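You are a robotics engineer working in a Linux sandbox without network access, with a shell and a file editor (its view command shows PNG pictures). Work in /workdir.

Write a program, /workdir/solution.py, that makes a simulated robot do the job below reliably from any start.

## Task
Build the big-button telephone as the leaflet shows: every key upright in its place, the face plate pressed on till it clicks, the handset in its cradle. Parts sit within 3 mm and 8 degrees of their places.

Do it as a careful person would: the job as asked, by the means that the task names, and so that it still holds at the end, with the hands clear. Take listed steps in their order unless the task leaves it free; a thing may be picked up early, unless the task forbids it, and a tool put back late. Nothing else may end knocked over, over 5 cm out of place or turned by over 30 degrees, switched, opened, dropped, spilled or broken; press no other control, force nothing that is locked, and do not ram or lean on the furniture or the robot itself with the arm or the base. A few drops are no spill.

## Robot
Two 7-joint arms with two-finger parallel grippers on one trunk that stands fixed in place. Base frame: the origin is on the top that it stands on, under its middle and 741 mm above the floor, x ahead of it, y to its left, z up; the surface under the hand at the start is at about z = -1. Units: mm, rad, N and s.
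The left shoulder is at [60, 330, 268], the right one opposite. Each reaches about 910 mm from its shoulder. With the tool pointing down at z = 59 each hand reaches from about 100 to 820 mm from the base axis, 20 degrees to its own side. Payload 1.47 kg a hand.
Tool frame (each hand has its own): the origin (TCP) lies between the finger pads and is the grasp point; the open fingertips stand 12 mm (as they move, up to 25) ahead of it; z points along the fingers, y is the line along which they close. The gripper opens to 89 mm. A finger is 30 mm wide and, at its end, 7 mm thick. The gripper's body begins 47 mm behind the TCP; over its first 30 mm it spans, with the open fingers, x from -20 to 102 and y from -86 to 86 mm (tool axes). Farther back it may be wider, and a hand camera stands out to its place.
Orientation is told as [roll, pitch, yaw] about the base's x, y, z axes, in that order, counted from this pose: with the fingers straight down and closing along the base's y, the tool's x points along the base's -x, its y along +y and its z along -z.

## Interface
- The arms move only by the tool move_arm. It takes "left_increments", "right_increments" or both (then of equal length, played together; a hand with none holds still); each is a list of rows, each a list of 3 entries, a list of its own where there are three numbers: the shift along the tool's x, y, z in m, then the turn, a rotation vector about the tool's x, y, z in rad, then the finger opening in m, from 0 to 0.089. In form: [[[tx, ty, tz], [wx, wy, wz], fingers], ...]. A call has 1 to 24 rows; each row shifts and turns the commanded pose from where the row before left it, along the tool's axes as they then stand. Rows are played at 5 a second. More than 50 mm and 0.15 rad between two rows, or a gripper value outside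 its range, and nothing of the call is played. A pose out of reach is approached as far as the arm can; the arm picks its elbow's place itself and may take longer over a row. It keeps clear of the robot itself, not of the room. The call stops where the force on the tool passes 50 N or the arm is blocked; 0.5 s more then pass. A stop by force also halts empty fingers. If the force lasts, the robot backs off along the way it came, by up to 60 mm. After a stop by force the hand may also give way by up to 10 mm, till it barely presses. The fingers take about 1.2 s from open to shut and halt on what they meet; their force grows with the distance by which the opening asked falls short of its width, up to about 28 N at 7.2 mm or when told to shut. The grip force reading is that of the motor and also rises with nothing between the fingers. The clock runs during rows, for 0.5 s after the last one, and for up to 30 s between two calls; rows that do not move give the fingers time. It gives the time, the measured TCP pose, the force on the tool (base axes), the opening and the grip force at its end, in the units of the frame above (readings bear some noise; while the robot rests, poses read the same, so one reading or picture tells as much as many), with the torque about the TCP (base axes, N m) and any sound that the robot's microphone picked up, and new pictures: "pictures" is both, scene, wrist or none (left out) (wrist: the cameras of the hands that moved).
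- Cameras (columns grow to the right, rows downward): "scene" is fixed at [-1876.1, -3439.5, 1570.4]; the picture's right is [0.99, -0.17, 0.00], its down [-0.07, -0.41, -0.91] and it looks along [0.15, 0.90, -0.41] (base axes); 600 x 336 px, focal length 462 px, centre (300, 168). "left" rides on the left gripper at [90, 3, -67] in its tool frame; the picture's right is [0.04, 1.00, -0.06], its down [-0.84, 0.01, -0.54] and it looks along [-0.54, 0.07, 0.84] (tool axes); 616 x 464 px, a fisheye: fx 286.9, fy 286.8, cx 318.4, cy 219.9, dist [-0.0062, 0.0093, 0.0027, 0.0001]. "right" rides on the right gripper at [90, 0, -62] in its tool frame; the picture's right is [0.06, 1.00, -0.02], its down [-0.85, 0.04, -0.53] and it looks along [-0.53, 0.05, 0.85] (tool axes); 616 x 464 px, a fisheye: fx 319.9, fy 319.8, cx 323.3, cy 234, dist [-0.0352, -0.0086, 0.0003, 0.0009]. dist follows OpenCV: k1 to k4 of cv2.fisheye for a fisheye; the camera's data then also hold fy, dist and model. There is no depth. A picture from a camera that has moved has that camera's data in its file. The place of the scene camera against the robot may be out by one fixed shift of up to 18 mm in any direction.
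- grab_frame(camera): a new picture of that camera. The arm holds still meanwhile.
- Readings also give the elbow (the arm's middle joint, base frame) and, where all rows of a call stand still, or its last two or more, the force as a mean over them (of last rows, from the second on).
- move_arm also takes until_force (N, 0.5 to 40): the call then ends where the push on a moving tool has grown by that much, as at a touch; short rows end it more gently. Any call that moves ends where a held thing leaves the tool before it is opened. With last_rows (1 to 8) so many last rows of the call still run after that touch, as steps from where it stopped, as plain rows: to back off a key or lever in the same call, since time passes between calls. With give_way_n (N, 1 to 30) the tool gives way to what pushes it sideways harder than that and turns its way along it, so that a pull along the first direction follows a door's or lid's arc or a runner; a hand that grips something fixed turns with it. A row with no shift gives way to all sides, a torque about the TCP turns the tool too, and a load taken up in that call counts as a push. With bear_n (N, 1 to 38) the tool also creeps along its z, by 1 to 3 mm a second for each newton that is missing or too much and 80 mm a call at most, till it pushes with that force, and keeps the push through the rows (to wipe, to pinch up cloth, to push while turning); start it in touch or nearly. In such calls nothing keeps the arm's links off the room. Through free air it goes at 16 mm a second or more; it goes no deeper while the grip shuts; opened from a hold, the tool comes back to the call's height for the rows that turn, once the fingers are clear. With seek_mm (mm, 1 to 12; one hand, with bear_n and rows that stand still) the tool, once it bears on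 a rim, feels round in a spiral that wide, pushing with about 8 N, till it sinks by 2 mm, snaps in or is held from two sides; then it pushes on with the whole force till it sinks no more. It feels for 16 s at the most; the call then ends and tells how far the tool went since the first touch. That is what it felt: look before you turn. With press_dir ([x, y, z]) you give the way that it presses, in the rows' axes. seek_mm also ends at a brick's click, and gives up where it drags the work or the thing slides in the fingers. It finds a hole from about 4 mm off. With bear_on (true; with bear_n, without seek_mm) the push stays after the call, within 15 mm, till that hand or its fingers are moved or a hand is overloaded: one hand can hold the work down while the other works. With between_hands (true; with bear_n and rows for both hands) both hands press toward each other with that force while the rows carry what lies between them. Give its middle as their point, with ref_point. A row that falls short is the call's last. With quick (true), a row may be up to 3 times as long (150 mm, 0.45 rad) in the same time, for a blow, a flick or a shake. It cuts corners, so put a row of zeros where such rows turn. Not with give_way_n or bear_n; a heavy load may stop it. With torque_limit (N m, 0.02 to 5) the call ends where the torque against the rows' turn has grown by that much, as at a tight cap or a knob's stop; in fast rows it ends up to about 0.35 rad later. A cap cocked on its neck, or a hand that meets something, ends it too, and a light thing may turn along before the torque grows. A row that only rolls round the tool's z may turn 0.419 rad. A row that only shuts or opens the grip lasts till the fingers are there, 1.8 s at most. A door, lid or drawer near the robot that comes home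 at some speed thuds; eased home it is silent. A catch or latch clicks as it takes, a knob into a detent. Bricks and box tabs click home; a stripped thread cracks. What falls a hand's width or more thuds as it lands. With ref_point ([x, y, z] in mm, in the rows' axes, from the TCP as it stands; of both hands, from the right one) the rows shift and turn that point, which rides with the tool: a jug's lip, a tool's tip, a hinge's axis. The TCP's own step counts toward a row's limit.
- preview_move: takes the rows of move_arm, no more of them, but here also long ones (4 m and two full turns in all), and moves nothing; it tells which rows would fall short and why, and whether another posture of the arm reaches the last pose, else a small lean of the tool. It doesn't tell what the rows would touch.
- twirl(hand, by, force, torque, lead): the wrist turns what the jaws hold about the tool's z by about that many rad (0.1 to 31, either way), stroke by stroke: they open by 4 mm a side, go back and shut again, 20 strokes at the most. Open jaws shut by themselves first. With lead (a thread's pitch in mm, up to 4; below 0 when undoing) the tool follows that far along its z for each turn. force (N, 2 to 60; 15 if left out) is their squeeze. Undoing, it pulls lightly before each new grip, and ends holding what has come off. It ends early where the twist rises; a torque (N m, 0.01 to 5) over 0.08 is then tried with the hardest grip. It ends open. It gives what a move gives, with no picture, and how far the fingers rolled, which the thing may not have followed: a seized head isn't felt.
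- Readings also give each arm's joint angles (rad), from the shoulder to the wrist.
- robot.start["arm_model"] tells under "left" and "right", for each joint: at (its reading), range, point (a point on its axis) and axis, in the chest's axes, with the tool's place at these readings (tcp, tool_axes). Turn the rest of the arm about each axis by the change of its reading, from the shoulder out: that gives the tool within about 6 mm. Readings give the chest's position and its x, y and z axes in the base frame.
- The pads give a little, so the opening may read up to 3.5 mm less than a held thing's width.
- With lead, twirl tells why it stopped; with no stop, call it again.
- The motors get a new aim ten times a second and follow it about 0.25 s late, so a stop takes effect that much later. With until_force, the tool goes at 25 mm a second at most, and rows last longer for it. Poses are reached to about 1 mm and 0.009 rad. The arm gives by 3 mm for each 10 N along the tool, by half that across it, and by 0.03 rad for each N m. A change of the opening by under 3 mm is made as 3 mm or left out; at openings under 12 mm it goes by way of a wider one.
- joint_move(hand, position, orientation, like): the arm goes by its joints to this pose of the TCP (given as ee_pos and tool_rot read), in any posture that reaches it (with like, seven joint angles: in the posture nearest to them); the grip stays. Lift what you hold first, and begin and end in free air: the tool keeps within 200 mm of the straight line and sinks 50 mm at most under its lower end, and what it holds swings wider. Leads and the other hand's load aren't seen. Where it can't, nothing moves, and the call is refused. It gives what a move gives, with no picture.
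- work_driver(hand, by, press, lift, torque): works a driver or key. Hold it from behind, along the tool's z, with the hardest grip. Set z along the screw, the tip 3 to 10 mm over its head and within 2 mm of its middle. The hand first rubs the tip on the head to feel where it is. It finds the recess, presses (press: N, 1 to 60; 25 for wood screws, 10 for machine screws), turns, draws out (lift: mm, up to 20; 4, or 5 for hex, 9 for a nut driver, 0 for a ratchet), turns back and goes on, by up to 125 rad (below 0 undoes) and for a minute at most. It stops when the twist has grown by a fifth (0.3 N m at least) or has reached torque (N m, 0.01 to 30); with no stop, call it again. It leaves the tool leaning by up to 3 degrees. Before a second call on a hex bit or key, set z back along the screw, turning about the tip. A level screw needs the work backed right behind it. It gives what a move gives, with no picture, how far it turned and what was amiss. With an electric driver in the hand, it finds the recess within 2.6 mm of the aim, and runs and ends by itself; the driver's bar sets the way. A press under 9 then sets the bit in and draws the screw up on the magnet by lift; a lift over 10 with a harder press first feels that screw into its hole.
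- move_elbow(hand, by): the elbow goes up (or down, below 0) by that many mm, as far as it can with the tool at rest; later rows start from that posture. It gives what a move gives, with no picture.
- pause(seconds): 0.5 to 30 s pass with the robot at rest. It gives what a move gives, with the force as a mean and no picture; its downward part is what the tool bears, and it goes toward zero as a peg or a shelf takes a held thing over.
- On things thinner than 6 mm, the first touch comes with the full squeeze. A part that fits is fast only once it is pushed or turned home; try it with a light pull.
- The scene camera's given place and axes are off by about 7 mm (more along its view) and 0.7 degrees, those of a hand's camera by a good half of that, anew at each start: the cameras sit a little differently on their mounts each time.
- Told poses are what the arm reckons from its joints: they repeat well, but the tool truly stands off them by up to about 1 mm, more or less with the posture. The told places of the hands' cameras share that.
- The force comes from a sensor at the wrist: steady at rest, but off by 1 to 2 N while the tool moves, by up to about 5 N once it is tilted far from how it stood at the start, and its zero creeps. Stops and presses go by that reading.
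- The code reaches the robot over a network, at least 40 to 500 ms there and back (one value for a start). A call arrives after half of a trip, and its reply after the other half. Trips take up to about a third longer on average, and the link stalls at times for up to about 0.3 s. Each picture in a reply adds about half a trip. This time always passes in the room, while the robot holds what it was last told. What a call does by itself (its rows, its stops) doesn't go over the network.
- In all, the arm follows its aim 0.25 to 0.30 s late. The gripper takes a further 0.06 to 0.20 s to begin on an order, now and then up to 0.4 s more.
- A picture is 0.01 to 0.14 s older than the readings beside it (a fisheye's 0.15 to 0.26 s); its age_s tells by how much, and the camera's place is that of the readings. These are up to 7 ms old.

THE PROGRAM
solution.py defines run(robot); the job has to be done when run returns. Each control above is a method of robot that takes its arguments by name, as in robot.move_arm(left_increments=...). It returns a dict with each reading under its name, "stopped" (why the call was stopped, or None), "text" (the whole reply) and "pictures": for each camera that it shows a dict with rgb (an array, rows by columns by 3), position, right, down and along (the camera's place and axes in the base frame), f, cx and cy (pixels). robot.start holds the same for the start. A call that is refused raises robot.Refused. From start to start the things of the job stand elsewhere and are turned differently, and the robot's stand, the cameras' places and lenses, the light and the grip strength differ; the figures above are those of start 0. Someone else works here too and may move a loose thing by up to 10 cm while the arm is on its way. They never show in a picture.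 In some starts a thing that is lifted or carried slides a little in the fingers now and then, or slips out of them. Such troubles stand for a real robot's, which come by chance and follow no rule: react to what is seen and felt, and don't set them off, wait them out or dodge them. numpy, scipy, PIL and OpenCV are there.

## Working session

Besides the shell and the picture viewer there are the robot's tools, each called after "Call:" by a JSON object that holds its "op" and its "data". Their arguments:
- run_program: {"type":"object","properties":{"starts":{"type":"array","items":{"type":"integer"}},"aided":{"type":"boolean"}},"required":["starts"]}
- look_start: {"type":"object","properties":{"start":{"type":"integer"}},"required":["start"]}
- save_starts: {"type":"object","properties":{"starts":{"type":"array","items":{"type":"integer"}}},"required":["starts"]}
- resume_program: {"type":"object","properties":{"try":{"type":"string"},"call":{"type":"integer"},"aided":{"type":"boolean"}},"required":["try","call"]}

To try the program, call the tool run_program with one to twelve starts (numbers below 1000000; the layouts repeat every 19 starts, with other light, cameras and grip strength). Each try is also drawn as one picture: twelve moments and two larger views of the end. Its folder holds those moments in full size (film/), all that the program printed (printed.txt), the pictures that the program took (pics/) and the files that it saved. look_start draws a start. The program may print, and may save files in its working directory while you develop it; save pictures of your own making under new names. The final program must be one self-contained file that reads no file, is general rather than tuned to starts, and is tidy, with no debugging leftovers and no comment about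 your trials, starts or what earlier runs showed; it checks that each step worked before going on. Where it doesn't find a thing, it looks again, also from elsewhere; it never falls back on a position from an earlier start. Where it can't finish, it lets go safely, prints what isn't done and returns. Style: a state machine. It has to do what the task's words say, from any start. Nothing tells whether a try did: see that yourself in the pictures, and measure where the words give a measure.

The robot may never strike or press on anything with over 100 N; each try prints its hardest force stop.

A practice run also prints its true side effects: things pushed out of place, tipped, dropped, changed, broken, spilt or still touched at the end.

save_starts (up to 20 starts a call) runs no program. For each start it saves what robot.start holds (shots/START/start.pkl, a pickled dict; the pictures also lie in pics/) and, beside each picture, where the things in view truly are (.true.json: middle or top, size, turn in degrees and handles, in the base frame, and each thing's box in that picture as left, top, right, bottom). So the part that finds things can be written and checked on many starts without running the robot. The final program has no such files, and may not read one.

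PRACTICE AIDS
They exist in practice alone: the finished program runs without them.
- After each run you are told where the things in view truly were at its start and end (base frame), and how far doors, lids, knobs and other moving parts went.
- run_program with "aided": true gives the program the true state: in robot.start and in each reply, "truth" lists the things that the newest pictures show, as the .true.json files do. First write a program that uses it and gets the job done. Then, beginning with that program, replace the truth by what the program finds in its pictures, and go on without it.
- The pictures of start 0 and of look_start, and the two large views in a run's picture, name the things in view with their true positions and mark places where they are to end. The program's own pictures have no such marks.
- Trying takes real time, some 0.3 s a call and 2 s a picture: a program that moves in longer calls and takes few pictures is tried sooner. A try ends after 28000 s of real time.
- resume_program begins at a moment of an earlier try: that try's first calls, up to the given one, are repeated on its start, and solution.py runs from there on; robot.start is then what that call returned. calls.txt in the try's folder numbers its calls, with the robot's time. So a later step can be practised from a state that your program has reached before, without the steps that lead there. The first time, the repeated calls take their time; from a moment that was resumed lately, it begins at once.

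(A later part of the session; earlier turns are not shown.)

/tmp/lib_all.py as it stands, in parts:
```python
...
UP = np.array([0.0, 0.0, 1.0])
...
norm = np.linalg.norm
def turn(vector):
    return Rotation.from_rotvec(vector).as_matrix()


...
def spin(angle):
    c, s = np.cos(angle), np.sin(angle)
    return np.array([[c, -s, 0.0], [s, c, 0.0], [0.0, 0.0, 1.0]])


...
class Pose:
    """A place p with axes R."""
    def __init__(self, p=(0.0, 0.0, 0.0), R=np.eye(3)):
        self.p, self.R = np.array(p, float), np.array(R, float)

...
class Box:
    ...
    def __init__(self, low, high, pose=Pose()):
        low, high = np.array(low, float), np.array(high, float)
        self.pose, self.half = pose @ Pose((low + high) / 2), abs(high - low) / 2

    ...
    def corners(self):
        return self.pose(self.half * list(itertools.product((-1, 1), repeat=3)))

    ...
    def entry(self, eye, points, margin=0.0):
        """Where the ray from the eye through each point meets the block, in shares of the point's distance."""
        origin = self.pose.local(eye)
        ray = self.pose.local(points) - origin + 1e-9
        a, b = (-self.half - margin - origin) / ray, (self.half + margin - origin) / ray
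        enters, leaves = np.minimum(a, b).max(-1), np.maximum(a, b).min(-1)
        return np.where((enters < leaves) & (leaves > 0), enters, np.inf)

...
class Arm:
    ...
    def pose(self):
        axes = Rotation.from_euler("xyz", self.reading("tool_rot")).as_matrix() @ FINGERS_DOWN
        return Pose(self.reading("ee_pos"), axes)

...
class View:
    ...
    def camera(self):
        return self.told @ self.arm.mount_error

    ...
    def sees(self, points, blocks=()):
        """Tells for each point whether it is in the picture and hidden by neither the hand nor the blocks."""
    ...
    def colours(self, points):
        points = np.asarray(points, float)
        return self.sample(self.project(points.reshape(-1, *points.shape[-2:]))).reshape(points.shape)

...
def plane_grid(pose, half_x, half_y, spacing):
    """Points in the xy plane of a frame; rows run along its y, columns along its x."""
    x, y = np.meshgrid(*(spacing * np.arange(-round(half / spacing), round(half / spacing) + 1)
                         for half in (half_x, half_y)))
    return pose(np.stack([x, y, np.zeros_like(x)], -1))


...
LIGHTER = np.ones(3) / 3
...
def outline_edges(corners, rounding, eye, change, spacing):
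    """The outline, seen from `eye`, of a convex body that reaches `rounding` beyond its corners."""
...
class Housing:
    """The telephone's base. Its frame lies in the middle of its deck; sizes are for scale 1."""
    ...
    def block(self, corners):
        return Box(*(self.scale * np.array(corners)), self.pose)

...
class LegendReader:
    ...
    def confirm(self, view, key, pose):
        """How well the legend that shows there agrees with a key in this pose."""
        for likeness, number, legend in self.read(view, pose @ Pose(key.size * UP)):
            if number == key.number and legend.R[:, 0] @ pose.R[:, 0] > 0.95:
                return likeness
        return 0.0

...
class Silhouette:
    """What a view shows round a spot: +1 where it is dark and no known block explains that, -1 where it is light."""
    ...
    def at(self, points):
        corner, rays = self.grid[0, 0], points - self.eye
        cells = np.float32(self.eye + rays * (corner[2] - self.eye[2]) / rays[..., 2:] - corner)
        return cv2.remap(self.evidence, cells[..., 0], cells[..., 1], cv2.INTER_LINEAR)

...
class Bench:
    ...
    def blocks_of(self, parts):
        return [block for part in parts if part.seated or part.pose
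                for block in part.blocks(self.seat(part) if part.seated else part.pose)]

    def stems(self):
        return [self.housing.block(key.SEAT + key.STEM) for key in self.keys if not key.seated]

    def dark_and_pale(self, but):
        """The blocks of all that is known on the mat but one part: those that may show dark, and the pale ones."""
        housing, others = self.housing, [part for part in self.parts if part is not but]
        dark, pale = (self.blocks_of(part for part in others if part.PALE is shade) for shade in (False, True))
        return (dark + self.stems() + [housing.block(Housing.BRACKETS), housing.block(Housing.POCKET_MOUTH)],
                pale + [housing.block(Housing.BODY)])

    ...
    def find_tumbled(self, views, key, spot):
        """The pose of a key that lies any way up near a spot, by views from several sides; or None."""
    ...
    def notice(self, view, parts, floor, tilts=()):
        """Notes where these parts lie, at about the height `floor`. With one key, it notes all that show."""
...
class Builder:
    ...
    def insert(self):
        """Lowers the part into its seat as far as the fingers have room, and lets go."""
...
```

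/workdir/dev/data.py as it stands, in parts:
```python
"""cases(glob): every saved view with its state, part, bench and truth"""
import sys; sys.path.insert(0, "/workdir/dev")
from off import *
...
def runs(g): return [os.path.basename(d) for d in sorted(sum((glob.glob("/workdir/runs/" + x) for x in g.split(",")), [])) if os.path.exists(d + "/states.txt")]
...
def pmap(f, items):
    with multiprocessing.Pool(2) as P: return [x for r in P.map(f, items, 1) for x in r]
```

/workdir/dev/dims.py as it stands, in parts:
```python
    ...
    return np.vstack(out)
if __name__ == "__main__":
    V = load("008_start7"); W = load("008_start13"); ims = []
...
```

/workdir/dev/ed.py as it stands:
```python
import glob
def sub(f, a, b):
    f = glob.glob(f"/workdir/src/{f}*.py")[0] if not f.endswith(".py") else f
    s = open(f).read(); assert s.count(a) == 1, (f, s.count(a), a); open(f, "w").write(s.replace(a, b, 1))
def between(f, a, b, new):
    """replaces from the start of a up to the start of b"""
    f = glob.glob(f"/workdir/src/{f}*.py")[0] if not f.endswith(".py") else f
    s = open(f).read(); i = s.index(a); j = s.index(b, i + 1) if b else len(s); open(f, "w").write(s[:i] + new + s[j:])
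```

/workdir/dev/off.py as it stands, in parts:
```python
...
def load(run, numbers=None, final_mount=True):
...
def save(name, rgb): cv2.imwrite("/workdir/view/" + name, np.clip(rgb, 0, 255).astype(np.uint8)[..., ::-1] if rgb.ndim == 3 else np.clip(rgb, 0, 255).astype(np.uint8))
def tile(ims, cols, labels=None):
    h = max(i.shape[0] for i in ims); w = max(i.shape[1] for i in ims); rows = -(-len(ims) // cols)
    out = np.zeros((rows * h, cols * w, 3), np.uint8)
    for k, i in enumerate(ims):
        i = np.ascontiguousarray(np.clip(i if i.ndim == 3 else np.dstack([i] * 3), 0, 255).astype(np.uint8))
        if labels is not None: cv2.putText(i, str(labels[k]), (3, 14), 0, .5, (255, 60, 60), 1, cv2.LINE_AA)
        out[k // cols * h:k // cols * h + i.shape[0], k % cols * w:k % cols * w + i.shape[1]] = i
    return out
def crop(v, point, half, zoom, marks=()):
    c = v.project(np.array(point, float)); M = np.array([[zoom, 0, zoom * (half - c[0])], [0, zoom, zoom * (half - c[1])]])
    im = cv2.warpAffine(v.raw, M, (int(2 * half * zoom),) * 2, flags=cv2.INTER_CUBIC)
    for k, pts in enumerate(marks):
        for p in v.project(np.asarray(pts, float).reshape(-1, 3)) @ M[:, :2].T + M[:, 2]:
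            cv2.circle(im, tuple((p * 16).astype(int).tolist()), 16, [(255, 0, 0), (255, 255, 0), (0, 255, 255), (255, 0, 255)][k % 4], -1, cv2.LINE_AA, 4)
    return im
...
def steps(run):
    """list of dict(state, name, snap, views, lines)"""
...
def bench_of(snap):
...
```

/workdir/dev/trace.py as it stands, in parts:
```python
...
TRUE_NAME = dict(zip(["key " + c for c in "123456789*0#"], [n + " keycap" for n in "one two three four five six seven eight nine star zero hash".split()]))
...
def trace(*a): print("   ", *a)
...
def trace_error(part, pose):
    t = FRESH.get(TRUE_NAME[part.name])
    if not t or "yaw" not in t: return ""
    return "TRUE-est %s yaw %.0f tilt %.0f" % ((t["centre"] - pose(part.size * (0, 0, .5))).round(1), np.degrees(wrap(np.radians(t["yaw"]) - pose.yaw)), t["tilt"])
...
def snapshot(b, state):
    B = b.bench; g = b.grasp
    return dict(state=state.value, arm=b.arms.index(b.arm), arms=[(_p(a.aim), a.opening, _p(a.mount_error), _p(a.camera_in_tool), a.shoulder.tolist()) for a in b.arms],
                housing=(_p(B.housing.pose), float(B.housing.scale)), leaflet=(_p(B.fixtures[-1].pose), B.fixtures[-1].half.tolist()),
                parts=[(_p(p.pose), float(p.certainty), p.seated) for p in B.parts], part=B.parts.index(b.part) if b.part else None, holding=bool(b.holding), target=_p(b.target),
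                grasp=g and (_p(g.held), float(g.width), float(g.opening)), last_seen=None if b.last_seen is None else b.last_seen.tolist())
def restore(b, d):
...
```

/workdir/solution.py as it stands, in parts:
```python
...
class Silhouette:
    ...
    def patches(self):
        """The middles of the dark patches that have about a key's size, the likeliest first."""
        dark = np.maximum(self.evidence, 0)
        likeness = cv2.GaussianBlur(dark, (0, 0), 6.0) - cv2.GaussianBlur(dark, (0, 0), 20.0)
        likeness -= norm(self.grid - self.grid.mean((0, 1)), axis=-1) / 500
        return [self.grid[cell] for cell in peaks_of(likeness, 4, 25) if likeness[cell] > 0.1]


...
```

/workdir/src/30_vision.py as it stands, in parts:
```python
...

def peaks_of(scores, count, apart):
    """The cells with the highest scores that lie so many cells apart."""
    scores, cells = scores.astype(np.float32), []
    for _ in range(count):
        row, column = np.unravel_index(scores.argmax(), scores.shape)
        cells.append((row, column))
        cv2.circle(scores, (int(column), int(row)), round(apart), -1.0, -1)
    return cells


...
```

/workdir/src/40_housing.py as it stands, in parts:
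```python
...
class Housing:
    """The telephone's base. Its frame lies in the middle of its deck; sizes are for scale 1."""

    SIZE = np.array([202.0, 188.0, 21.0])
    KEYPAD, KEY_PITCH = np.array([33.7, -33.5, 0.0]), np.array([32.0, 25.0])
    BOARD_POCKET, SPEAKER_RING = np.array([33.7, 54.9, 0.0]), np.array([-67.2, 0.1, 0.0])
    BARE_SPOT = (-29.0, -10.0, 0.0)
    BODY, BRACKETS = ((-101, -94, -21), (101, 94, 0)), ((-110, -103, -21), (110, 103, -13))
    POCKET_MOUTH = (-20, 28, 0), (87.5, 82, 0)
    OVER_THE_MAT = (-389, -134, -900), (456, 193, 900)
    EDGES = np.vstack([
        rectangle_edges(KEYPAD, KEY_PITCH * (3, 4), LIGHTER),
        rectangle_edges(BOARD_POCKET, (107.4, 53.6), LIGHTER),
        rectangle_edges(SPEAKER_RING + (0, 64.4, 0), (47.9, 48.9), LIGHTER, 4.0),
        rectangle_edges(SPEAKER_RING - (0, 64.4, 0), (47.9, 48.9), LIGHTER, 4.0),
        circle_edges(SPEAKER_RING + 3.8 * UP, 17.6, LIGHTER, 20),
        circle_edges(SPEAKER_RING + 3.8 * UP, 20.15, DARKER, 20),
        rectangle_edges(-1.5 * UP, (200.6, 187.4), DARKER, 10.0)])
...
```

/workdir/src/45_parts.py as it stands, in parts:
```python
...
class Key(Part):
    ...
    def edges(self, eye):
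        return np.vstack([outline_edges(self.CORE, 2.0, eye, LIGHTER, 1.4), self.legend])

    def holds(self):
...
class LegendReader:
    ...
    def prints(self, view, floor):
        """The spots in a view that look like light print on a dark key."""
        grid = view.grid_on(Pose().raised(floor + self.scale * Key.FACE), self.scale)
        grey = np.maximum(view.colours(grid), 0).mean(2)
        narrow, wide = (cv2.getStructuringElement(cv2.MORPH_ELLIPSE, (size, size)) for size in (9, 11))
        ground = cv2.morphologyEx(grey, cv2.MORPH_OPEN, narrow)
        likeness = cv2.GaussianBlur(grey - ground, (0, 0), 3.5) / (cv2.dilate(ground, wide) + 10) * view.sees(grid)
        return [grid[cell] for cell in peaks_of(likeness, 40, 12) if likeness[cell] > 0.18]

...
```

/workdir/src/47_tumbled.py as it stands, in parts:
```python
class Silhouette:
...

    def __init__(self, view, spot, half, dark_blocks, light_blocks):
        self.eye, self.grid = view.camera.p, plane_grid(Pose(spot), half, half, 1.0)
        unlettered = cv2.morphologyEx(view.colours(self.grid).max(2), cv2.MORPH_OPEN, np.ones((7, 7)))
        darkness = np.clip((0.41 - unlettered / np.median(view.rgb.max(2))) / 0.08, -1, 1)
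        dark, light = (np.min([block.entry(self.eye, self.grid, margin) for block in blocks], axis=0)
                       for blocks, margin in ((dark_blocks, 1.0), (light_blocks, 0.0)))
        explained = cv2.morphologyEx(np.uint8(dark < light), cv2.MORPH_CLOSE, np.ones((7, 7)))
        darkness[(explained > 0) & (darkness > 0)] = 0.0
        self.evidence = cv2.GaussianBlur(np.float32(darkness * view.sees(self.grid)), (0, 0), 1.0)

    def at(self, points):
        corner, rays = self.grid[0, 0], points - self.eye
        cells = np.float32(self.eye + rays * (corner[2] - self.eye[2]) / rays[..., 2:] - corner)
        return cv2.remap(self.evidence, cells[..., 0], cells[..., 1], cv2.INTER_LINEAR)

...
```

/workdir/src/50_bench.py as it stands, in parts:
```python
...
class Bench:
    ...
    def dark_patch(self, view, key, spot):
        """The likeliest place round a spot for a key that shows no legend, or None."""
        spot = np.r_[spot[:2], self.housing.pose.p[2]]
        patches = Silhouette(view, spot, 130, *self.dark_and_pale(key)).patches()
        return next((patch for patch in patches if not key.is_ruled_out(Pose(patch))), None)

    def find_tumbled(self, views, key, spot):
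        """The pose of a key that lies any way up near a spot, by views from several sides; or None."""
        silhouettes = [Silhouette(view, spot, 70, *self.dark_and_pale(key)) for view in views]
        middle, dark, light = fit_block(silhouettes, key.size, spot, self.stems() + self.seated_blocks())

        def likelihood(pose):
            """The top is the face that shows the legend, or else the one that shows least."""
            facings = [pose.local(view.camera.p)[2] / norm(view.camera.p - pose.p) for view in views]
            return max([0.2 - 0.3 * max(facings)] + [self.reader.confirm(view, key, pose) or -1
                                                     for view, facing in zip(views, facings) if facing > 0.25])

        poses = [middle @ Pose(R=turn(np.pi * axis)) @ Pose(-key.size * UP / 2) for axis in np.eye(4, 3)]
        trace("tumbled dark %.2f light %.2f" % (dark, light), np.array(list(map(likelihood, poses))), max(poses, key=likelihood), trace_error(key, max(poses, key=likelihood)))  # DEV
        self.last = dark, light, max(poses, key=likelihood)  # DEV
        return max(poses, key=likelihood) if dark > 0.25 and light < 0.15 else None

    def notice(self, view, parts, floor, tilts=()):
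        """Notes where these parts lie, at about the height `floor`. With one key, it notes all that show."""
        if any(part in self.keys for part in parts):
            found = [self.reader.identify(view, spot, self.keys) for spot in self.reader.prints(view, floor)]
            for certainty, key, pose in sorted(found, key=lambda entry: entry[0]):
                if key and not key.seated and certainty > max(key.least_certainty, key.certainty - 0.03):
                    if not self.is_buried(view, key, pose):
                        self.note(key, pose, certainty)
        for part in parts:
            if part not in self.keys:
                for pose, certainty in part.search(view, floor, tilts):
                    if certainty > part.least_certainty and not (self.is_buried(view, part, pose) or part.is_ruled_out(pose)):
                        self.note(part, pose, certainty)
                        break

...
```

```bash
cd /workdir && awk '/view 95 /{p=1} p{print; n++} n>48{exit}' runs/020_start25/log.txt | sed -E 's/ +/ /g; s/ e \[[^]]*\]//; s/ q \[[^]]*\]//; s/ cpu .*//' | cut -c1-170; grep -l "telephone base" runs/016*/w0[0-9][0-9].pkl | wc -l
```

```text
 view 95 
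 mv r t1024.2 n19 [323.4 -32.3 91. ] rot [ 0. -0.2 108.6] F [-0.2 -0.8 -0.4] w 88.8 0.1 
 view 96 
 tumbled dark 0.71 light 0.01 [-0.05 -0.05 0.44 0.44] (321.5, -46.1, 32.1) yaw 7.9 tilt 176.5 TRUE-est [-2.4 -1.5 3.4] yaw -36 tilt 90
## pick key 5 t1024.2
 mv r t1028.3 n10 [320. -52.5 72. ] rot [ 0. -35.6 80.8] F [-0.2 -0.1 0. ] w 46.0 0.0 
 grasp lean 2.46 width 30.4 open 46 rough 1 left 1.46
 mv r t1029.2 n1 [320. -52.4 72. ] rot [ 0. -35.6 80.8] F [-0.2 0. 0.1] w 46.0 0.1 
 mv r t1030.7 n3 [320.5 -52.1 51.8] rot [ 0.1 -35.6 80.8] F [-0.1 -0.2 -0.1] w 46.0 0.0 {'until_force': 5.0} 
 mv r t1036.4 n1 [324.9 -52.8 53.1] rot [ 0. -35.6 80.5] F [ 7.6 -1.8 -0.1] w 32.8 28.1 
 mv r t1037.5 n2 [321.7 -52.8 65.2] rot [ 0.2 -35.4 80.5] F [ 3.9 -0.3 -4. ] w 32.4 28.0 
## set_aside key 5 t1037.5
 mv r t1041.5 n15 [ 312.3 -136.4 53. ] rot [-0.7 57.8 93.9] F [ 0.4 -3.3 15.3] w 26.4 27.5 
 mv r t1042.6 n10 [ 312.7 -136.8 54.2] rot [-0.3 57.9 94.2] F [ 0.7 -1.5 6.5] w 26.4 27.9 {'until_force': 3.0} stopped in row 2 (right hand): the force on the tool change
 mv r t1044.7 n5 [ 311.8 -137.5 55.7] rot [ 0.4 57.3 94.9] F [-0.6 -1.3 -0.3] w 36.0 0.0 {'give_way_n': 1.5} 
 mv r t1045.7 n2 [ 311.7 -137.1 66.9] rot [ 0.4 57.2 94.9] F [-0.7 -1.4 -0.1] w 36.0 0.1 
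## regroup key 5 t1045.7
## inspect key 5 t1045.7
## locate key 5 t1045.7
 mv r t1049.0 n12 [ 317.9 -164.3 91.7] rot [-0.3 -0.2 92.6] F [-0.3 -0.9 -0.6] w 88.8 0.1 
 view 97 
 mv r t1053.8 n19 [ 312.3 -159. 91.1] rot [ 0.1 0.2 -146.9] F [-0.4 -0.9 -0.5] w 88.8 0.0 
 view 98 
 mv r t1058.5 n19 [ 311.3 -166.7 91.1] rot [ 0.1 -0.2 -26.5] F [-0.2 -0.7 -0.6] w 88.8 0.1 
 view 99 
 tumbled dark 0.91 light 0.01 [0. 0. 0.14 0.14] (315.6, -163.4, 7.6) yaw 165.7 tilt 96.0 TRUE-est [-1.4 0.9 -1.9] yaw -160 tilt 180
## pick key 5 t1058.5
 mv r t1062.9 n13 [ 313.9 -153.5 58.4] rot [ 0. -20.1 -86.5] F [-0.2 -1.2 -0.2] w 42.4 0.2 
 grasp lean 1.33 width 27.3 open 43 rough 1 left 0.33
 mv r t1063.9 n1 [ 313.9 -153.5 58.4] rot [ 0. -20.1 -86.5] F [-0.3 -1.2 -0.4] w 42.4 0.1 
 mv r t1065.1 n3 [ 314.3 -153.5 53.4] rot [ 0. -20.1 -86.5] F [-0.3 -1. -0.5] w 42.4 0.0 {'until_force': 5.0} stopped in row 3 (right hand): the force on the tool changed
key 5, pick: the fingers met something
## regroup key 5 t1065.1
## inspect key 5 t1065.1
## locate key 5 t1065.1
 mv r t1068.6 n13 [ 312.6 -159.8 90.4] rot [ 0.1 0.1 -25.3] F [-0.1 -0.8 -0.5] w 88.8 0.1 
 view 100 
 mv r t1073.3 n19 [ 313.5 -153.2 90.4] rot [ -0.2 0.2 -145.6] F [-0.2 -1. -0.6] w 88.8 0.1 
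 view 101 
 mv r t1078.2 n19 [ 319.4 -157.5 91. ] rot [ 0.1 -0.2 94.1] F [-0.2 -0.8 -0.6] w 88.8 0.1 
 view 102 
 tumbled dark 0.92 light 0.01 [0.02 0.02 0.12 0.12] (316.1, -163.4, 5.9) yaw 19.8 tilt 93.4 TRUE-est [-1.4 0.9 -0.5] yaw -14 tilt 180
## pick key 5 t1078.2
 mv r t1084.8 n24 [ 315.8 -153.5 78.5] rot [ 0.2 -19.9 -84.1] F [-0.1 -1.1 -0.6] w 42.8 0.0 
 mv r t1086.4 n4 [ 315.7 -153.2 55.7] rot [ -0.1 -19.9 -84.1] F [-0.5 -1.2 -0.4] w 42.8 0.0 
 grasp lean 1.28 width 27.1 open 43 rough 1 left 0.28
 mv r t1087.3 n1 [ 315.7 -153.1 55.8] rot [ -0.1 -19.9 -84.1] F [-0.3 -1.2 -0.6] w 42.8 0.0 
 mv r t1088.8 n3 [ 316. -154.4 43.4] rot [ -0.2 -19.9 -84.1] F [-0.2 -1.3 -0.5] w 42.8 0.1 {'until_force': 5.0} stopped in row 3 (right hand): the force on the tool chang
key 5, pick: the fingers met something
601
```

```bash
cd /workdir && export OMP_NUM_THREADS=1 OPENBLAS_NUM_THREADS=1 && cat > dev/tum.py <<'EOF'
"""locate cases: (run, step, views, bench, key, spot, truth)"""
import sys; sys.path.insert(0, "/workdir/dev")
from data import *
def tcases(run, distinct=True):
    last = None
    for s in steps(run):
        if s["state"] == "locate" and len(s["views"]) > 1:
            V = load(run, s["views"]); V = [V[n] for n in s["views"]]; B, p = bench_of(s["snap"])
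            t = V[-1].truth[TRUE_NAME[p.name]]; spot = np.r_[s["snap"]["last_seen"][:2], B.housing.pose.p[2]]
            if norm(spot[:2] - t["centre"][:2]) > 25: continue
            if distinct and last == (t["centre"], t["tilt"]): continue
            others = [V[-1].truth[TRUE_NAME[k.name]]["centre"] for k in B.keys if k is not p and not k.seated and not k.pose and TRUE_NAME[k.name] in V[-1].truth]
            if others and norm(np.subtract(others, t["centre"]), axis=1).min() < 45: continue
            last = t["centre"], t["tilt"]
            yield run, s, V, B, p, spot, t
if __name__ == "__main__":
    ims = []; labels = []; n = 0
    for run in runs("020*"):
        for k, (run, s, V, B, p, spot, t) in enumerate(tcases(run)):
            n += 1
            if k % 5 == 1:
                for v in (V + V)[:3]: ims.append(crop(v, t["centre"], 55, 1.0)); labels.append("%d t%d" % (v.number, t["tilt"]))
    print(n, t); save("m.png", tile(ims, 12, labels))
EOF
python3 dev/tum.py
```

```text
65 {'name': 'hash keycap', 'centre': [311.0, -61.0, 6.0], 'size': [26.0, 19.0, 13.0], 'yaw': 2.0, 'tilt': 180, 'foot_top_z': [-1.0, 13.0]}
```

View /workdir/view/m.png

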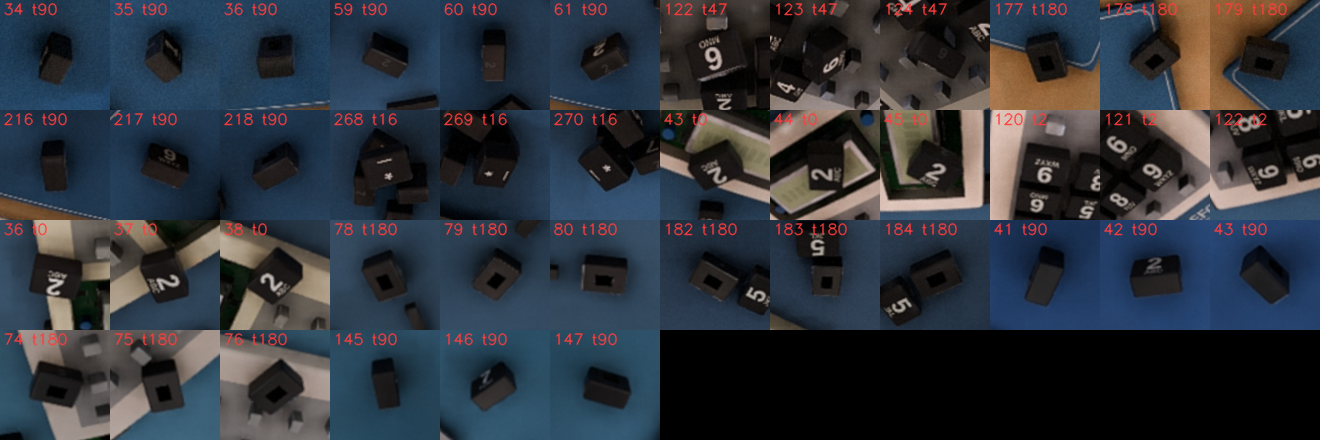

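```bash
cd /workdir && export OMP_NUM_THREADS=1 OPENBLAS_NUM_THREADS=1 && cp -r src /tmp/src_before_021 && cat > dev/t_tum.py <<'EOF'
import sys; sys.path.insert(0, "/workdir/dev")
from tum import *
def one(run):
    out = []
    for run, s, V, B, p, spot, t in tcases(run):
        t0 = time.time(); r = B.find_tumbled(V, p, spot); dark, light, pose = B.last
        e = pose(p.size * UP / 2) - t["centre"]; dt = np.degrees(pose.tilt) - t["tilt"]
        tall = np.ptp(p.blocks(pose)[0].corners[:, 2]) - np.ptp(t["foot_top_z"])
        bad = r is None or norm(e) > 4 or abs(dt) > 20 or abs(tall) > 5
        ims = []
        if bad:
            for v in (V + V)[:3]:
                S = Silhouette(v, spot, 30, *B.dark_and_pale(p)) if not hasattr(B, "silhouette") else B.silhouette(v, p, spot, 30)
                ims += [crop(v, t["centre"], 50, 1.1, [p.blocks(pose)[0].corners]), cv2.resize(np.uint8(127 + 127 * S.evidence[::-1]), (110, 110))]
        out.append((run, V[0].number, t["tilt"], t["centre"][2], e, dt, tall, dark, light, bad, ims, time.time() - t0))
    return out
R = pmap(one, runs(sys.argv[1] if len(sys.argv) > 1 else "020*"))
for r in R:
    if r[9]: print(r[0][4:], r[1], "tilt", r[2], "z", r[3], "e", r[4].round(1), "dt %.0f tall %.0f dark %.2f light %.2f" % r[5:9])
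print(len(R), "cases, bad", sum(r[9] for r in R), "median err", np.median([norm(r[4]) for r in R]).round(1), "tilt err", np.median([abs(r[5]) for r in R]).round(1), "time %.1f" % np.mean([r[-1] for r in R]))
bad = [r for r in R if r[9]][:14]
if bad: save("m.png", tile(sum((r[10] for r in bad), []), 12, sum(([r[1]] + [""] * 5 for r in bad), [])))
EOF
python3 dev/t_tum.py | tail -1
PYTHONPATH=dev python3 - <<'EOF'
from ed import *
between("47", "    def __init__(self, view, spot, half", "    def at(self", '''    def __init__(self, view, spot, half, dark_blocks, light_blocks):
        self.eye, self.grid = view.camera.p, plane_grid(Pose(spot), half, half, 1.0)
        red, green, blue = view.colours(self.grid).transpose(2, 0, 1)
        unlettered = cv2.morphologyEx(green + 2 * np.maximum(blue - red, 0), cv2.MORPH_OPEN, disc(7))
        ground = cv2.morphologyEx(unlettered, cv2.MORPH_CLOSE, disc(41))
        darkness = np.clip((0.48 - unlettered / np.maximum(ground, np.median(unlettered))) / 0.1, -1, 1)
        dark, light = (np.min([block.entry(self.eye, self.grid, margin) for block in blocks], axis=0)
                       for blocks, margin in ((dark_blocks, 1.0), (light_blocks, 0.0)))
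        explained = cv2.morphologyEx(np.uint8(dark < light), cv2.MORPH_CLOSE, np.ones((7, 7)))
        darkness[(explained > 0) & (darkness > 0)] = 0.0
        self.evidence = cv2.GaussianBlur(np.float32(darkness * view.sees(self.grid)), (0, 0), 1.0)

''')
sub("30", "def peaks_of(", '''def disc(diameter):
    return cv2.getStructuringElement(cv2.MORPH_ELLIPSE, (diameter, diameter))


def peaks_of(''')
sub("45", '''        narrow, wide = (cv2.getStructuringElement(cv2.MORPH_ELLIPSE, (size, size)) for size in (9, 11))
        ground = cv2.morphologyEx(grey, cv2.MORPH_OPEN, narrow)
        likeness = cv2.GaussianBlur(grey - ground, (0, 0), 3.5) / (cv2.dilate(ground, wide) + 10) * view.sees(grid)''',
'''        ground = cv2.morphologyEx(grey, cv2.MORPH_OPEN, disc(9))
        likeness = cv2.GaussianBlur(grey - ground, (0, 0), 3.5) / (cv2.dilate(ground, disc(11)) + 10) * view.sees(grid)''')
EOF
python3 dev/t_tum.py
```

```text
65 cases, bad 28 median err 2.2 tilt err 7.7 time 0.7
start25 31 tilt 180 z 19.0 e [-1.6  3.4 -0.4] dt -13 tall 7 dark 0.99 light 0.00
start25 52 tilt 28 z 9.0 e [ 2.3  2.9 -5. ] dt -11 tall 2 dark 0.98 light 0.00
start25 56 tilt 21 z 8.0 e [ 2.3 -2.7 -5.4] dt 143 tall 2 dark 0.98 light 0.00
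start25 94 tilt 90 z 29.0 e [ 2.3  1.8 -3.4] dt 21 tall 8 dark 0.72 light 0.00
start25 97 tilt 180 z 5.0 e [ 0.9 -0.1  2.5] dt -85 tall 13 dark 0.87 light 0.02
start25 119 tilt 48 z 39.0 e [ 6.3  0.  -8.1] dt 117 tall -3 dark 0.85 light 0.00
start25 122 tilt 47 z 39.0 e [ 7.4  5.6 -0.3] dt 125 tall -7 dark 0.83 light 0.01
start25 199 tilt 180 z 5.0 e [-1.2  0.3 -1.6] dt -10 tall 5 dark 0.94 light 0.00
start25 221 tilt 34 z 10.0 e [-0.2  1.5 -6.1] dt 132 tall -1 dark 0.95 light 0.00
start25 255 tilt 161 z 24.0 e [ 1.5 -1.  -4.7] dt 2 tall -1 dark 0.94 light 0.01
start25 268 tilt 16 z 21.0 e [ 24.6 -13.4 -14. ] dt 80 tall 1 dark 0.42 light 0.00
start25 272 tilt 0 z 19.0 e [ 61.4   8.2 -15.3] dt 171 tall 3 dark 0.91 light 0.00
start29 32 tilt 32 z 36.0 e [ 0.4 -0.2 -4.7] dt -25 tall -8 dark 0.75 light 0.03
start29 79 tilt 24 z 25.0 e [-0.6  0.7 -2.7] dt 137 tall 1 dark 0.93 light 0.00
start29 98 tilt 90 z 36.0 e [ 4.1 -0.6 -5.5] dt 71 tall -5 dark 0.80 light 0.01
start36 25 tilt 10 z 31.0 e [-0.1  0.7  1.1] dt 118 tall 11 dark 0.38 light 0.02
start36 85 tilt 19 z 14.0 e [ 2.1 -0.5 -3.6] dt -9 tall -2 dark 0.92 light 0.00
start36 143 tilt 49 z 37.0 e [ 0.5  0.1 -5.2] dt -39 tall -4 dark 0.76 light 0.04
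start36 182 tilt 180 z 10.0 e [ 17.1 -15.8  -4.1] dt -14 tall 7 dark 0.97 light 0.00
start36 192 tilt 90 z 38.0 e [  1.1   1.8 -13. ] dt 14 tall 7 dark 0.66 light 0.01
start5 59 tilt 90 z 9.0 e [ 0.2  1.1 -2.2] dt 4 tall 11 dark 0.84 light 0.03
start7 42 tilt 90 z 33.0 e [-0.4  2.3 -3.7] dt 45 tall 4 dark 0.83 light 0.02
start7 74 tilt 180 z 27.0 e [-0.9  3.  -1.9] dt -13 tall 7 dark 0.86 light 0.01
start7 120 tilt 34 z 33.0 e [-0.7  1.6 -4.9] dt -17 tall -4 dark 0.72 light 0.00
start7 184 tilt 0 z 42.0 e [-3.1 -3.   4.3] dt 136 tall 18 dark 0.32 light 0.05
start7 229 tilt 180 z 6.0 e [-0.5 -0.2  0.5] dt -44 tall 12 dark 0.55 light 0.03
65 cases, bad 26 median err 1.9 tilt err 6.8 time 0.7
```

View /workdir/view/m.png

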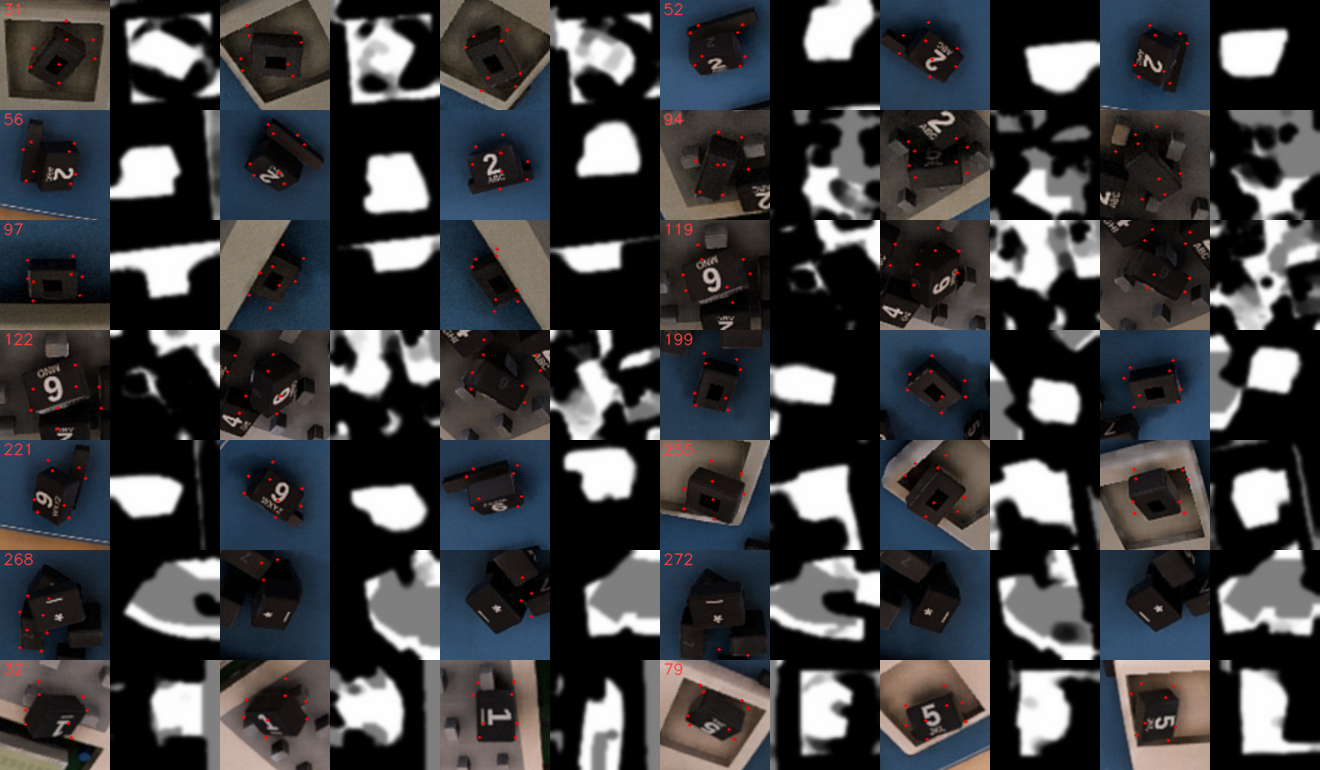

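```bash
cd /workdir && export OMP_NUM_THREADS=1 OPENBLAS_NUM_THREADS=1 && cat > src/47_tumbled.py <<'EOF'


class Shades:
    """How light a view is round a spot; the blue of the mat counts as light.

    Its darkness is +1 where it is dark and no known block explains that, and -1 where it is light.
    """

    def __init__(self, view, spot, half, dark_blocks, light_blocks):
        self.eye, self.grid = view.camera.p, plane_grid(Pose(spot), half, half, 1.0)
        red, green, blue = np.maximum(view.colours(self.grid), 0).transpose(2, 0, 1)
        lightness = green + 2 * np.maximum(blue - red, 0)
        unlettered = cv2.morphologyEx(lightness, cv2.MORPH_OPEN, disc(7))
        ground = np.maximum(cv2.morphologyEx(unlettered, cv2.MORPH_CLOSE, disc(41)), np.median(unlettered) + 1)
        darkness = np.clip((0.5 - unlettered / ground) / 0.12, -1, 1) * view.sees(self.grid)
        dark, light = (np.min([block.entry(self.eye, self.grid, margin) for block in blocks], axis=0)
                       for blocks, margin in ((dark_blocks, 1.0), (light_blocks, 0.0)))
        darkness[(cv2.morphologyEx(np.uint8(dark < light), cv2.MORPH_CLOSE, disc(9)) > 0) & (darkness > 0)] = 0.0
        self.darkness, self.levels = cv2.GaussianBlur(np.float32(darkness), (0, 0), 1.0), np.log(lightness + 8)

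    def at(self, field, points):
        corner, rays = self.grid[0, 0], points - self.eye
        cells = np.float32(self.eye + rays * (corner[2] - self.eye[2]) / rays[..., 2:] - corner)
        return cv2.remap(field, cells[..., 0], cells[..., 1], cv2.INTER_LINEAR, borderMode=cv2.BORDER_REPLICATE)

    def contrast(self, lighter, darker):
        return np.tanh((self.at(self.levels, lighter) - self.at(self.levels, darker)) / 0.4)

    def patches(self):
        """The middles of the dark patches that have about a key's size, the likeliest first."""
        dark = np.maximum(self.darkness, 0)
        likeness = cv2.GaussianBlur(dark, (0, 0), 6.0) - cv2.GaussianBlur(dark, (0, 0), 20.0)
        likeness -= norm(self.grid - self.grid.mean((0, 1)), axis=-1) / 500
        return [self.grid[cell] for cell in peaks_of(likeness, 4, 25) if likeness[cell] > 0.1]


class TumbledKey:
    """Finds a key that lies any way up by views from several sides."""

    AXES, SIGNS = np.eye(3), (-1, 1)
    FACES = np.array([np.roll(point, axis) for axis in range(3)
                      for point in itertools.product((-1, 1), *[np.linspace(-0.75, 0.75, 4)] * 2)])
    RIMS = np.array([np.roll(point, axis) for axis in range(3)
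                     for point in itertools.product(np.linspace(-0.9, 0.9, 4), (-1, 1), (-1, 1))])
    MARKS = np.array([(0.15 * x, (0.15 if z < 0 else 0.4) * y, z) for z in (-1, 1) for x in (-1, -0.4, 0.4, 1) for y in (-1, 0, 1)])

    def __init__(self, size, shades, solids):
        self.size, self.shades, self.spot = size, shades, shades[0].grid.mean((0, 1))
        depths = [solid.entry(self.spot + 1e4 * UP, shades[0].grid) for solid in solids]
        self.tops = np.float32(np.maximum(1e4 * (1 - np.min(depths, axis=0)), -30.0))

    def scores(self, places, axes):
        """For each pose of the middle: how dark the faces show, how sharp the outline, and how plain the marks."""
        def placed(points):
            return places[:, None] + points @ axes.transpose(0, 2, 1)

        half, along = self.size / 2, abs(self.RIMS) < 1
        surface, marks = placed(self.FACES * half), self.MARKS * half
        x, y, z = np.float32(surface - self.shades[0].grid[0, 0]).transpose(2, 0, 1)
        sunk = np.clip(cv2.remap(self.tops, x, y, cv2.INTER_LINEAR) - z - 1, 0, 4).mean(1)
        total = 0
        for shades in self.shades:
            sight = (shades.eye - self.spot) @ axes / norm(shades.eye - self.spot)
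            darkness = shades.at(shades.darkness, surface)
            outward = np.cross(along, sight[:, None])
            lengths = norm(outward, axis=2) + 1e-9
            sides = np.sign(outward * self.RIMS).sum(2) / 2
            outward *= (sides / lengths)[..., None]
            contrast = shades.contrast(*(placed(self.RIMS * (half - 2) + reach * outward) for reach in (3.2, 0.6)))
            marked = shades.contrast(placed(marks), placed(marks + np.sign(marks) * (7.5, 0, 0)))
            total += np.array([(np.minimum(darkness, 0.5 * darkness)).mean(1) - sunk,
                               (contrast * abs(sides) * lengths) @ (along @ self.size) / 400,
                               (marked * self.MARKS[:, 2] * np.clip(2 * sight[:, 2:] * self.MARKS[:, 2], 0, 1)).mean(1)])
        return total / len(self.shades)

    def fit(self, count=1000):
        """The best of many trial poses, each bettered by ever smaller random steps. Gives it with its scores."""
        random = np.random.default_rng(0)
        places, axes = self.spot + random.uniform(-1, 1, (count, 3)) * (15, 15, 22), turn(random.normal(0, 1.5, (count, 3)))
        scores = np.full(count, -np.inf)
        for spread in np.geomspace(4.0, 0.2, 80):
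            new_places = places + random.normal(0, spread, (count, 3))
            new_axes = turn(random.normal(0, spread / 10, (count, 3))) @ axes
            new_axes[::5] = axes[::5] @ turn(np.pi / 2 * random.integers(1, 4) * np.eye(3)[random.integers(3)])
            new_scores = self.scores(new_places, new_axes).sum(0)
            better = new_scores > scores
            places[better], axes[better], scores[better] = new_places[better], new_axes[better], new_scores[better]
            kept = np.argsort(-scores)[np.arange(count) % (count - count // 16)]
            places, axes, scores = places[kept], axes[kept], scores[kept]
        return Pose(places[0], axes[0]) @ Pose(-self.size * UP / 2), self.scores(places[:1], axes[:1])[:, 0]
EOF
PYTHONPATH=dev python3 - <<'EOF'
from ed import *
between("50", "        silhouettes = [Silhouette", "    def notice(", '''        housing, others = self.housing, [part for part in self.parts if part is not key]
        solids = self.stems() + self.blocks_of(others) + [housing.block(corners) for corners in Housing.SOLIDS]
        shades = [Shades(view, spot, 70, *self.dark_and_pale(key)) for view in views]
        pose, scores = TumbledKey(key.size, shades, solids).fit()
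        pose = max((pose, pose @ Pose(R=spin(np.pi))), key=lambda pose: max(self.reader.confirm(view, key, pose) for view in views))
        trace("tumbled", scores, pose, trace_error(key, pose))  # DEV
        self.last = scores, pose  # DEV
        return pose if scores.sum() > 0.4 else None

''')
sub("50", "Silhouette(view, spot, 130", "Shades(view, spot, 130")
sub("40", "    OVER_THE_MAT =", "    SOLIDS = ((-101, -94, -21), (101, 94, -8)), ((-42, -94, -21), (101, 27, 0)), ((-389, -134, -27), (456, 193, -21))\n    OVER_THE_MAT =")
sub("/workdir/dev/t_tum.py", "dark, light, pose = B.last", "sc, pose = B.last; dark, light = sc, sc.sum()")
sub("/workdir/dev/t_tum.py", "dark %.2f light %.2f", "%s %.2f")
sub("/workdir/dev/t_tum.py", '''                S = Silhouette(v, spot, 30, *B.dark_and_pale(p)) if not hasattr(B, "silhouette") else B.silhouette(v, p, spot, 30)
''', "")
sub("/workdir/dev/t_tum.py", ", cv2.resize(np.uint8(127 + 127 * S.evidence[::-1]), (110, 110))", "")
sub("/workdir/dev/t_tum.py", '[""] * 5', '[""] * 2')
sub("/workdir/dev/t_tum.py", "bad = [r for r in R if r[9]][:14]", "print('good scores', np.percentile([r[8] for r in R if not r[9]], (0, 5, 25, 50)))\nbad = [r for r in R if r[9]][:16]")
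EOF
python3 dev/t_tum.py
```

```text
start25 97 tilt 180 z 5.0 e [ 0.6 -0.9  2.1] dt -22 tall 7 [0.15 0.75 0.5 ] 1.40
start25 119 tilt 48 z 39.0 e [ 8.6 16.3 -3.1] dt 105 tall -2 [0.41 0.34 0.47] 1.22
start25 122 tilt 47 z 39.0 e [11.2 15.5 -3.2] dt 102 tall -3 [0.39 0.36 0.47] 1.22
start25 268 tilt 16 z 21.0 e [21.3  4.2  3.8] dt 145 tall 1 [0.03 0.37 0.45] 0.85
start25 272 tilt 0 z 19.0 e [23.2  3.9  4.9] dt 165 tall 7 [0.03 0.41 0.38] 0.83
start29 43 tilt 0 z 37.0 e [-0.4 -0.4  2. ] dt 14 tall 7 [0.26 0.67 0.48] 1.41
start29 54 tilt 30 z 37.0 e [1.4 1.2 1.8] dt -24 tall -12 [0.24 0.61 0.45] 1.30
start29 120 tilt 2 z 31.0 e [-1.7 -0.9 -0.6] dt 16 tall 5 [0.18 0.56 0.5 ] 1.24
start36 36 tilt 0 z 31.0 e [-0.1  0.4  1.5] dt 13 tall 5 [0.28 0.87 0.48] 1.64
start36 48 tilt 0 z 31.0 e [-0.1  0.   1. ] dt 12 tall 7 [0.27 0.89 0.49] 1.65
65 cases, bad 10 median err 1.1 tilt err 4.0 time 2.7
good scores [0.84 1.19 1.52 1.63]
```

View /workdir/view/m.png

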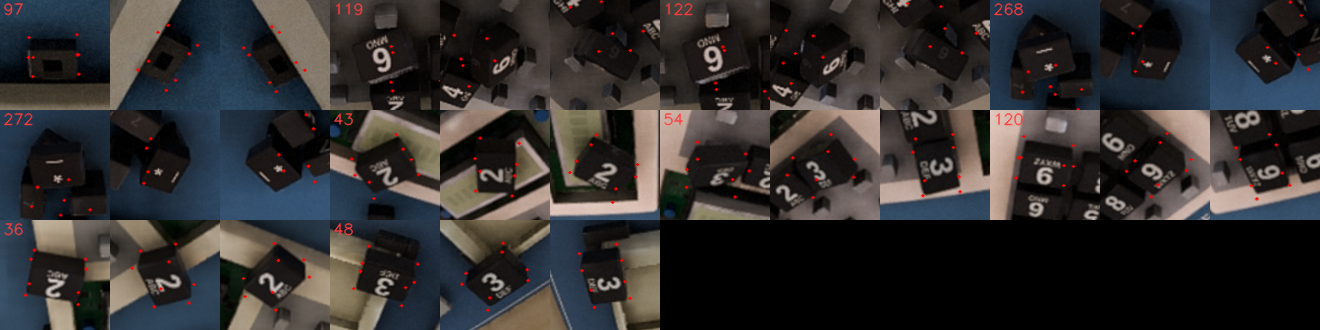

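```bash
cd /workdir && export OMP_NUM_THREADS=1 OPENBLAS_NUM_THREADS=1 && PYTHONPATH=dev python3 - <<'EOF'
from ed import *
sub("50", '''        pose = max((pose, pose @ Pose(R=spin(np.pi))), key=lambda pose: max(self.reader.confirm(view, key, pose) for view in views))
''', '''        fits = [key.fit(pose @ Pose(R=spin(yaw)), views, (2, 2, 2, 0.2, 0.2, 0.2), 3.0)[0] for yaw in (0.0, np.pi)]
        pose = max(fits, key=lambda fit: max(self.reader.confirm(view, key, fit) for view in views))
''')
sub("45", '''        return np.vstack([outline_edges(self.CORE, 2.0, eye, LIGHTER, 1.4), self.legend])
''', '''        outline = outline_edges(self.CORE, 2.0, eye, LIGHTER, 1.4)
        return np.vstack([outline, self.legend]) if eye[2] - self.FACE > 0.25 * norm(eye) else outline
''')
EOF
python3 dev/t_tum.py
```

```text
start25 97 tilt 180 z 5.0 e [ 0.6 -0.4  2.5] dt -11 tall 5 [0.15 0.75 0.5 ] 1.40
start25 119 tilt 48 z 39.0 e [ 8.7 15.9 -1.6] dt 115 tall -5 [0.41 0.34 0.47] 1.22
start25 122 tilt 47 z 39.0 e [10.7 16.4 -2.8] dt 95 tall -2 [0.39 0.36 0.47] 1.22
start25 268 tilt 16 z 21.0 e [22.   3.7  2. ] dt 135 tall 6 [0.03 0.37 0.45] 0.85
start25 272 tilt 0 z 19.0 e [22.9  4.3  3. ] dt 155 tall 10 [0.03 0.41 0.38] 0.83
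65 cases, bad 5 median err 1.0 tilt err 0.9 time 2.7
good scores [0.84 1.2  1.5  1.63]
```

```bash
cd /workdir && for s in 25 36 7 5; do echo "== $s"; grep -E "^key .*:" runs/020_start$s/log.txt | grep -v "practice drop" | sed -E 's/^key ., //; s/row [0-9]+//' | cut -c1-90 | sort | uniq -c; done; grep -E "DROP|GAVE|tumbled|key 2" /tmp/s7.txt | sed -n 1,22p | cut -c1-135; tail -8 runs/020_start36/log.txt | sed -E 's/ +/ /g' | cut -c1-160
```

```text
== 25
      4 align: the housing is not seen where it was
      8 inspect: not where it was
      5 inspect: stopped in  (left hand): the arm was blocked (arm near the robot's body); the com
      6 locate: no key shows there
      1 pick: it has moved
      2 pick: no way to take it
     26 pick: the fingers met something
== 36
      6 inspect: not where it was
     14 locate: no key shows there
     11 pick: the fingers met something
== 7
      9 inspect: not where it was
     12 locate: no key shows there
      2 pick: the fingers did not close on it as they should
      3 pick: the fingers met something
== 5
     10 locate: no key shows there
      1 pick: the fingers did not close on it as they should
 DROP 1 key 1 [299.47 20.14 52.38] [297.0, 6.0, 33.0] tilt 90
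 tumbled dark 0.77 light 0.04 [0.05 0.05 0.06 0.06] (289.4, 8.7, 28.5) yaw -96.4 tilt 83.3 TRUE-est [ 1.1 -3.1 3.7] yaw 90 tilt 90
GAVE UP key 1
 DROP 1 key 2 [307.23 20.76 42.37] [324.0, 33.0, 30.0] tilt 90
 tumbled dark 0.93 light 0.00 [-0.08 -0.08 0.38 0.38] (453.7, -125.8, 11.5) yaw 59.9 tilt 164.2 
 tumbled dark 0.87 light 0.02 [0.42 0.42 0.64 0.65] (459.4, -96.1, -3.3) yaw 96.0 tilt 11.7 
key 2, inspect: not where it was
 tumbled dark 0.83 light 0.02 [0.42 0.42 0.64 0.64] (459.8, -96.3, -3.1) yaw 95.5 tilt 8.9 
key 2, inspect: not where it was
      4 key 2, locate: no key shows there
GAVE UP key 2
 DROP 0 key 3 [310.11 -10.96 42.61] [282.0, -37.0, 27.0] tilt 180
 tumbled dark 0.78 light 0.02 [ 0.43 0.43 -0.06 -0.06] (281.6, -36.0, 32.8) yaw 11.3 tilt 174.4 TRUE-est [ 0.8 -1.5 0.7] yaw -128 tilt 
 tumbled dark 0.75 light 0.01 [0.08 0.88 0.04 0.04] (286.3, -124.1, 7.4) yaw -173.8 tilt 88.8 TRUE-est [ 0.1 -0.5 1.4] yaw -1 tilt 90
 DROP 2 key 4 [296.33 -15.02 49.93] [256.0, -63.0, 9.0] tilt 90
 tumbled dark 0.57 light 0.01 [0.07 0.07 0.02 0.02] (328.9, 37.3, 28.8) yaw 122.9 tilt 91.2 TRUE-est [-67.7 -96.3 -19.6] yaw -116 tilt 
 tumbled dark 0.80 light 0.01 [-0.07 -0.07 0.42 0.42] (290.0, -162.9, 11.3) yaw -17.3 tilt 170.8 TRUE-est [-34.5 99. 4.2] yaw 24 tilt 9
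 tumbled dark 0.65 light 0.02 [0.04 0.76 0.07 0.07] (406.4, -164.1, 7.1) yaw 144.0 tilt 88.7 TRUE-est [-154.4 96. 1.7] yaw -137 tilt 90
 tumbled dark 0.81 light 0.02 [ 0.45 0.45 -0.07 -0.07] (432.9, -133.5, 11.6) yaw 104.5 tilt 176.1 TRUE-est [-176.5 70.7 3.9] yaw -97 ti
 tumbled dark 0.69 light 0.01 [0.03 0.03 0.1 0.1 ] (437.5, -158.8, 7.4) yaw -178.0 tilt 91.1 TRUE-est [-181.1 89.3 1.7] yaw -175 tilt 9
 tumbled dark 0.94 light 0.01 [-0.08 -0.08 0.41 0.41] (458.6, -125.0, 7.7) yaw -140.3 tilt 164.2 TRUE-est [-200.9 61.4 7.6] yaw 147 til
 tumbled dark 0.96 light 0.00 [ 0.38 0.38 -0.07 -0.07] (457.3, -123.2, 9.7) yaw -11.2 tilt 162.3 TRUE-est [-202.5 61.7 5.6] yaw 18 tilt
 mv r t2443.1 n1 [ 476.2 -122.7 54.2] rot [ 0.3 -35.4 40.9] e [0.1 0.4 0.2] F [ 0. -0.3 1.3] w 42.5 0.2 q [ 1.2 0.3 -0.7 2.4 2.1 0.3 1. ] 
 mv r t2444.7 n3 [ 476.7 -123.1 38.2] rot [ 0.2 -35.3 40.9] e [0.6 0. 4.5] F [-0.7 -0.4 2.8] w 42.5 0.2 q [ 1.2 0.3 -0.7 2.4 2.1 0.3 1. ] {'until_force': 5.0} s
key #, pick: the fingers met something
## regroup key # t2444.7 cpu 354 real 3669
## inspect key # t2444.7 cpu 354 real 3669
## locate key # t2444.7 cpu 354 real 3669
GAVE UP key #
## inspect face plate t2444.7 cpu 354 real 3669
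```

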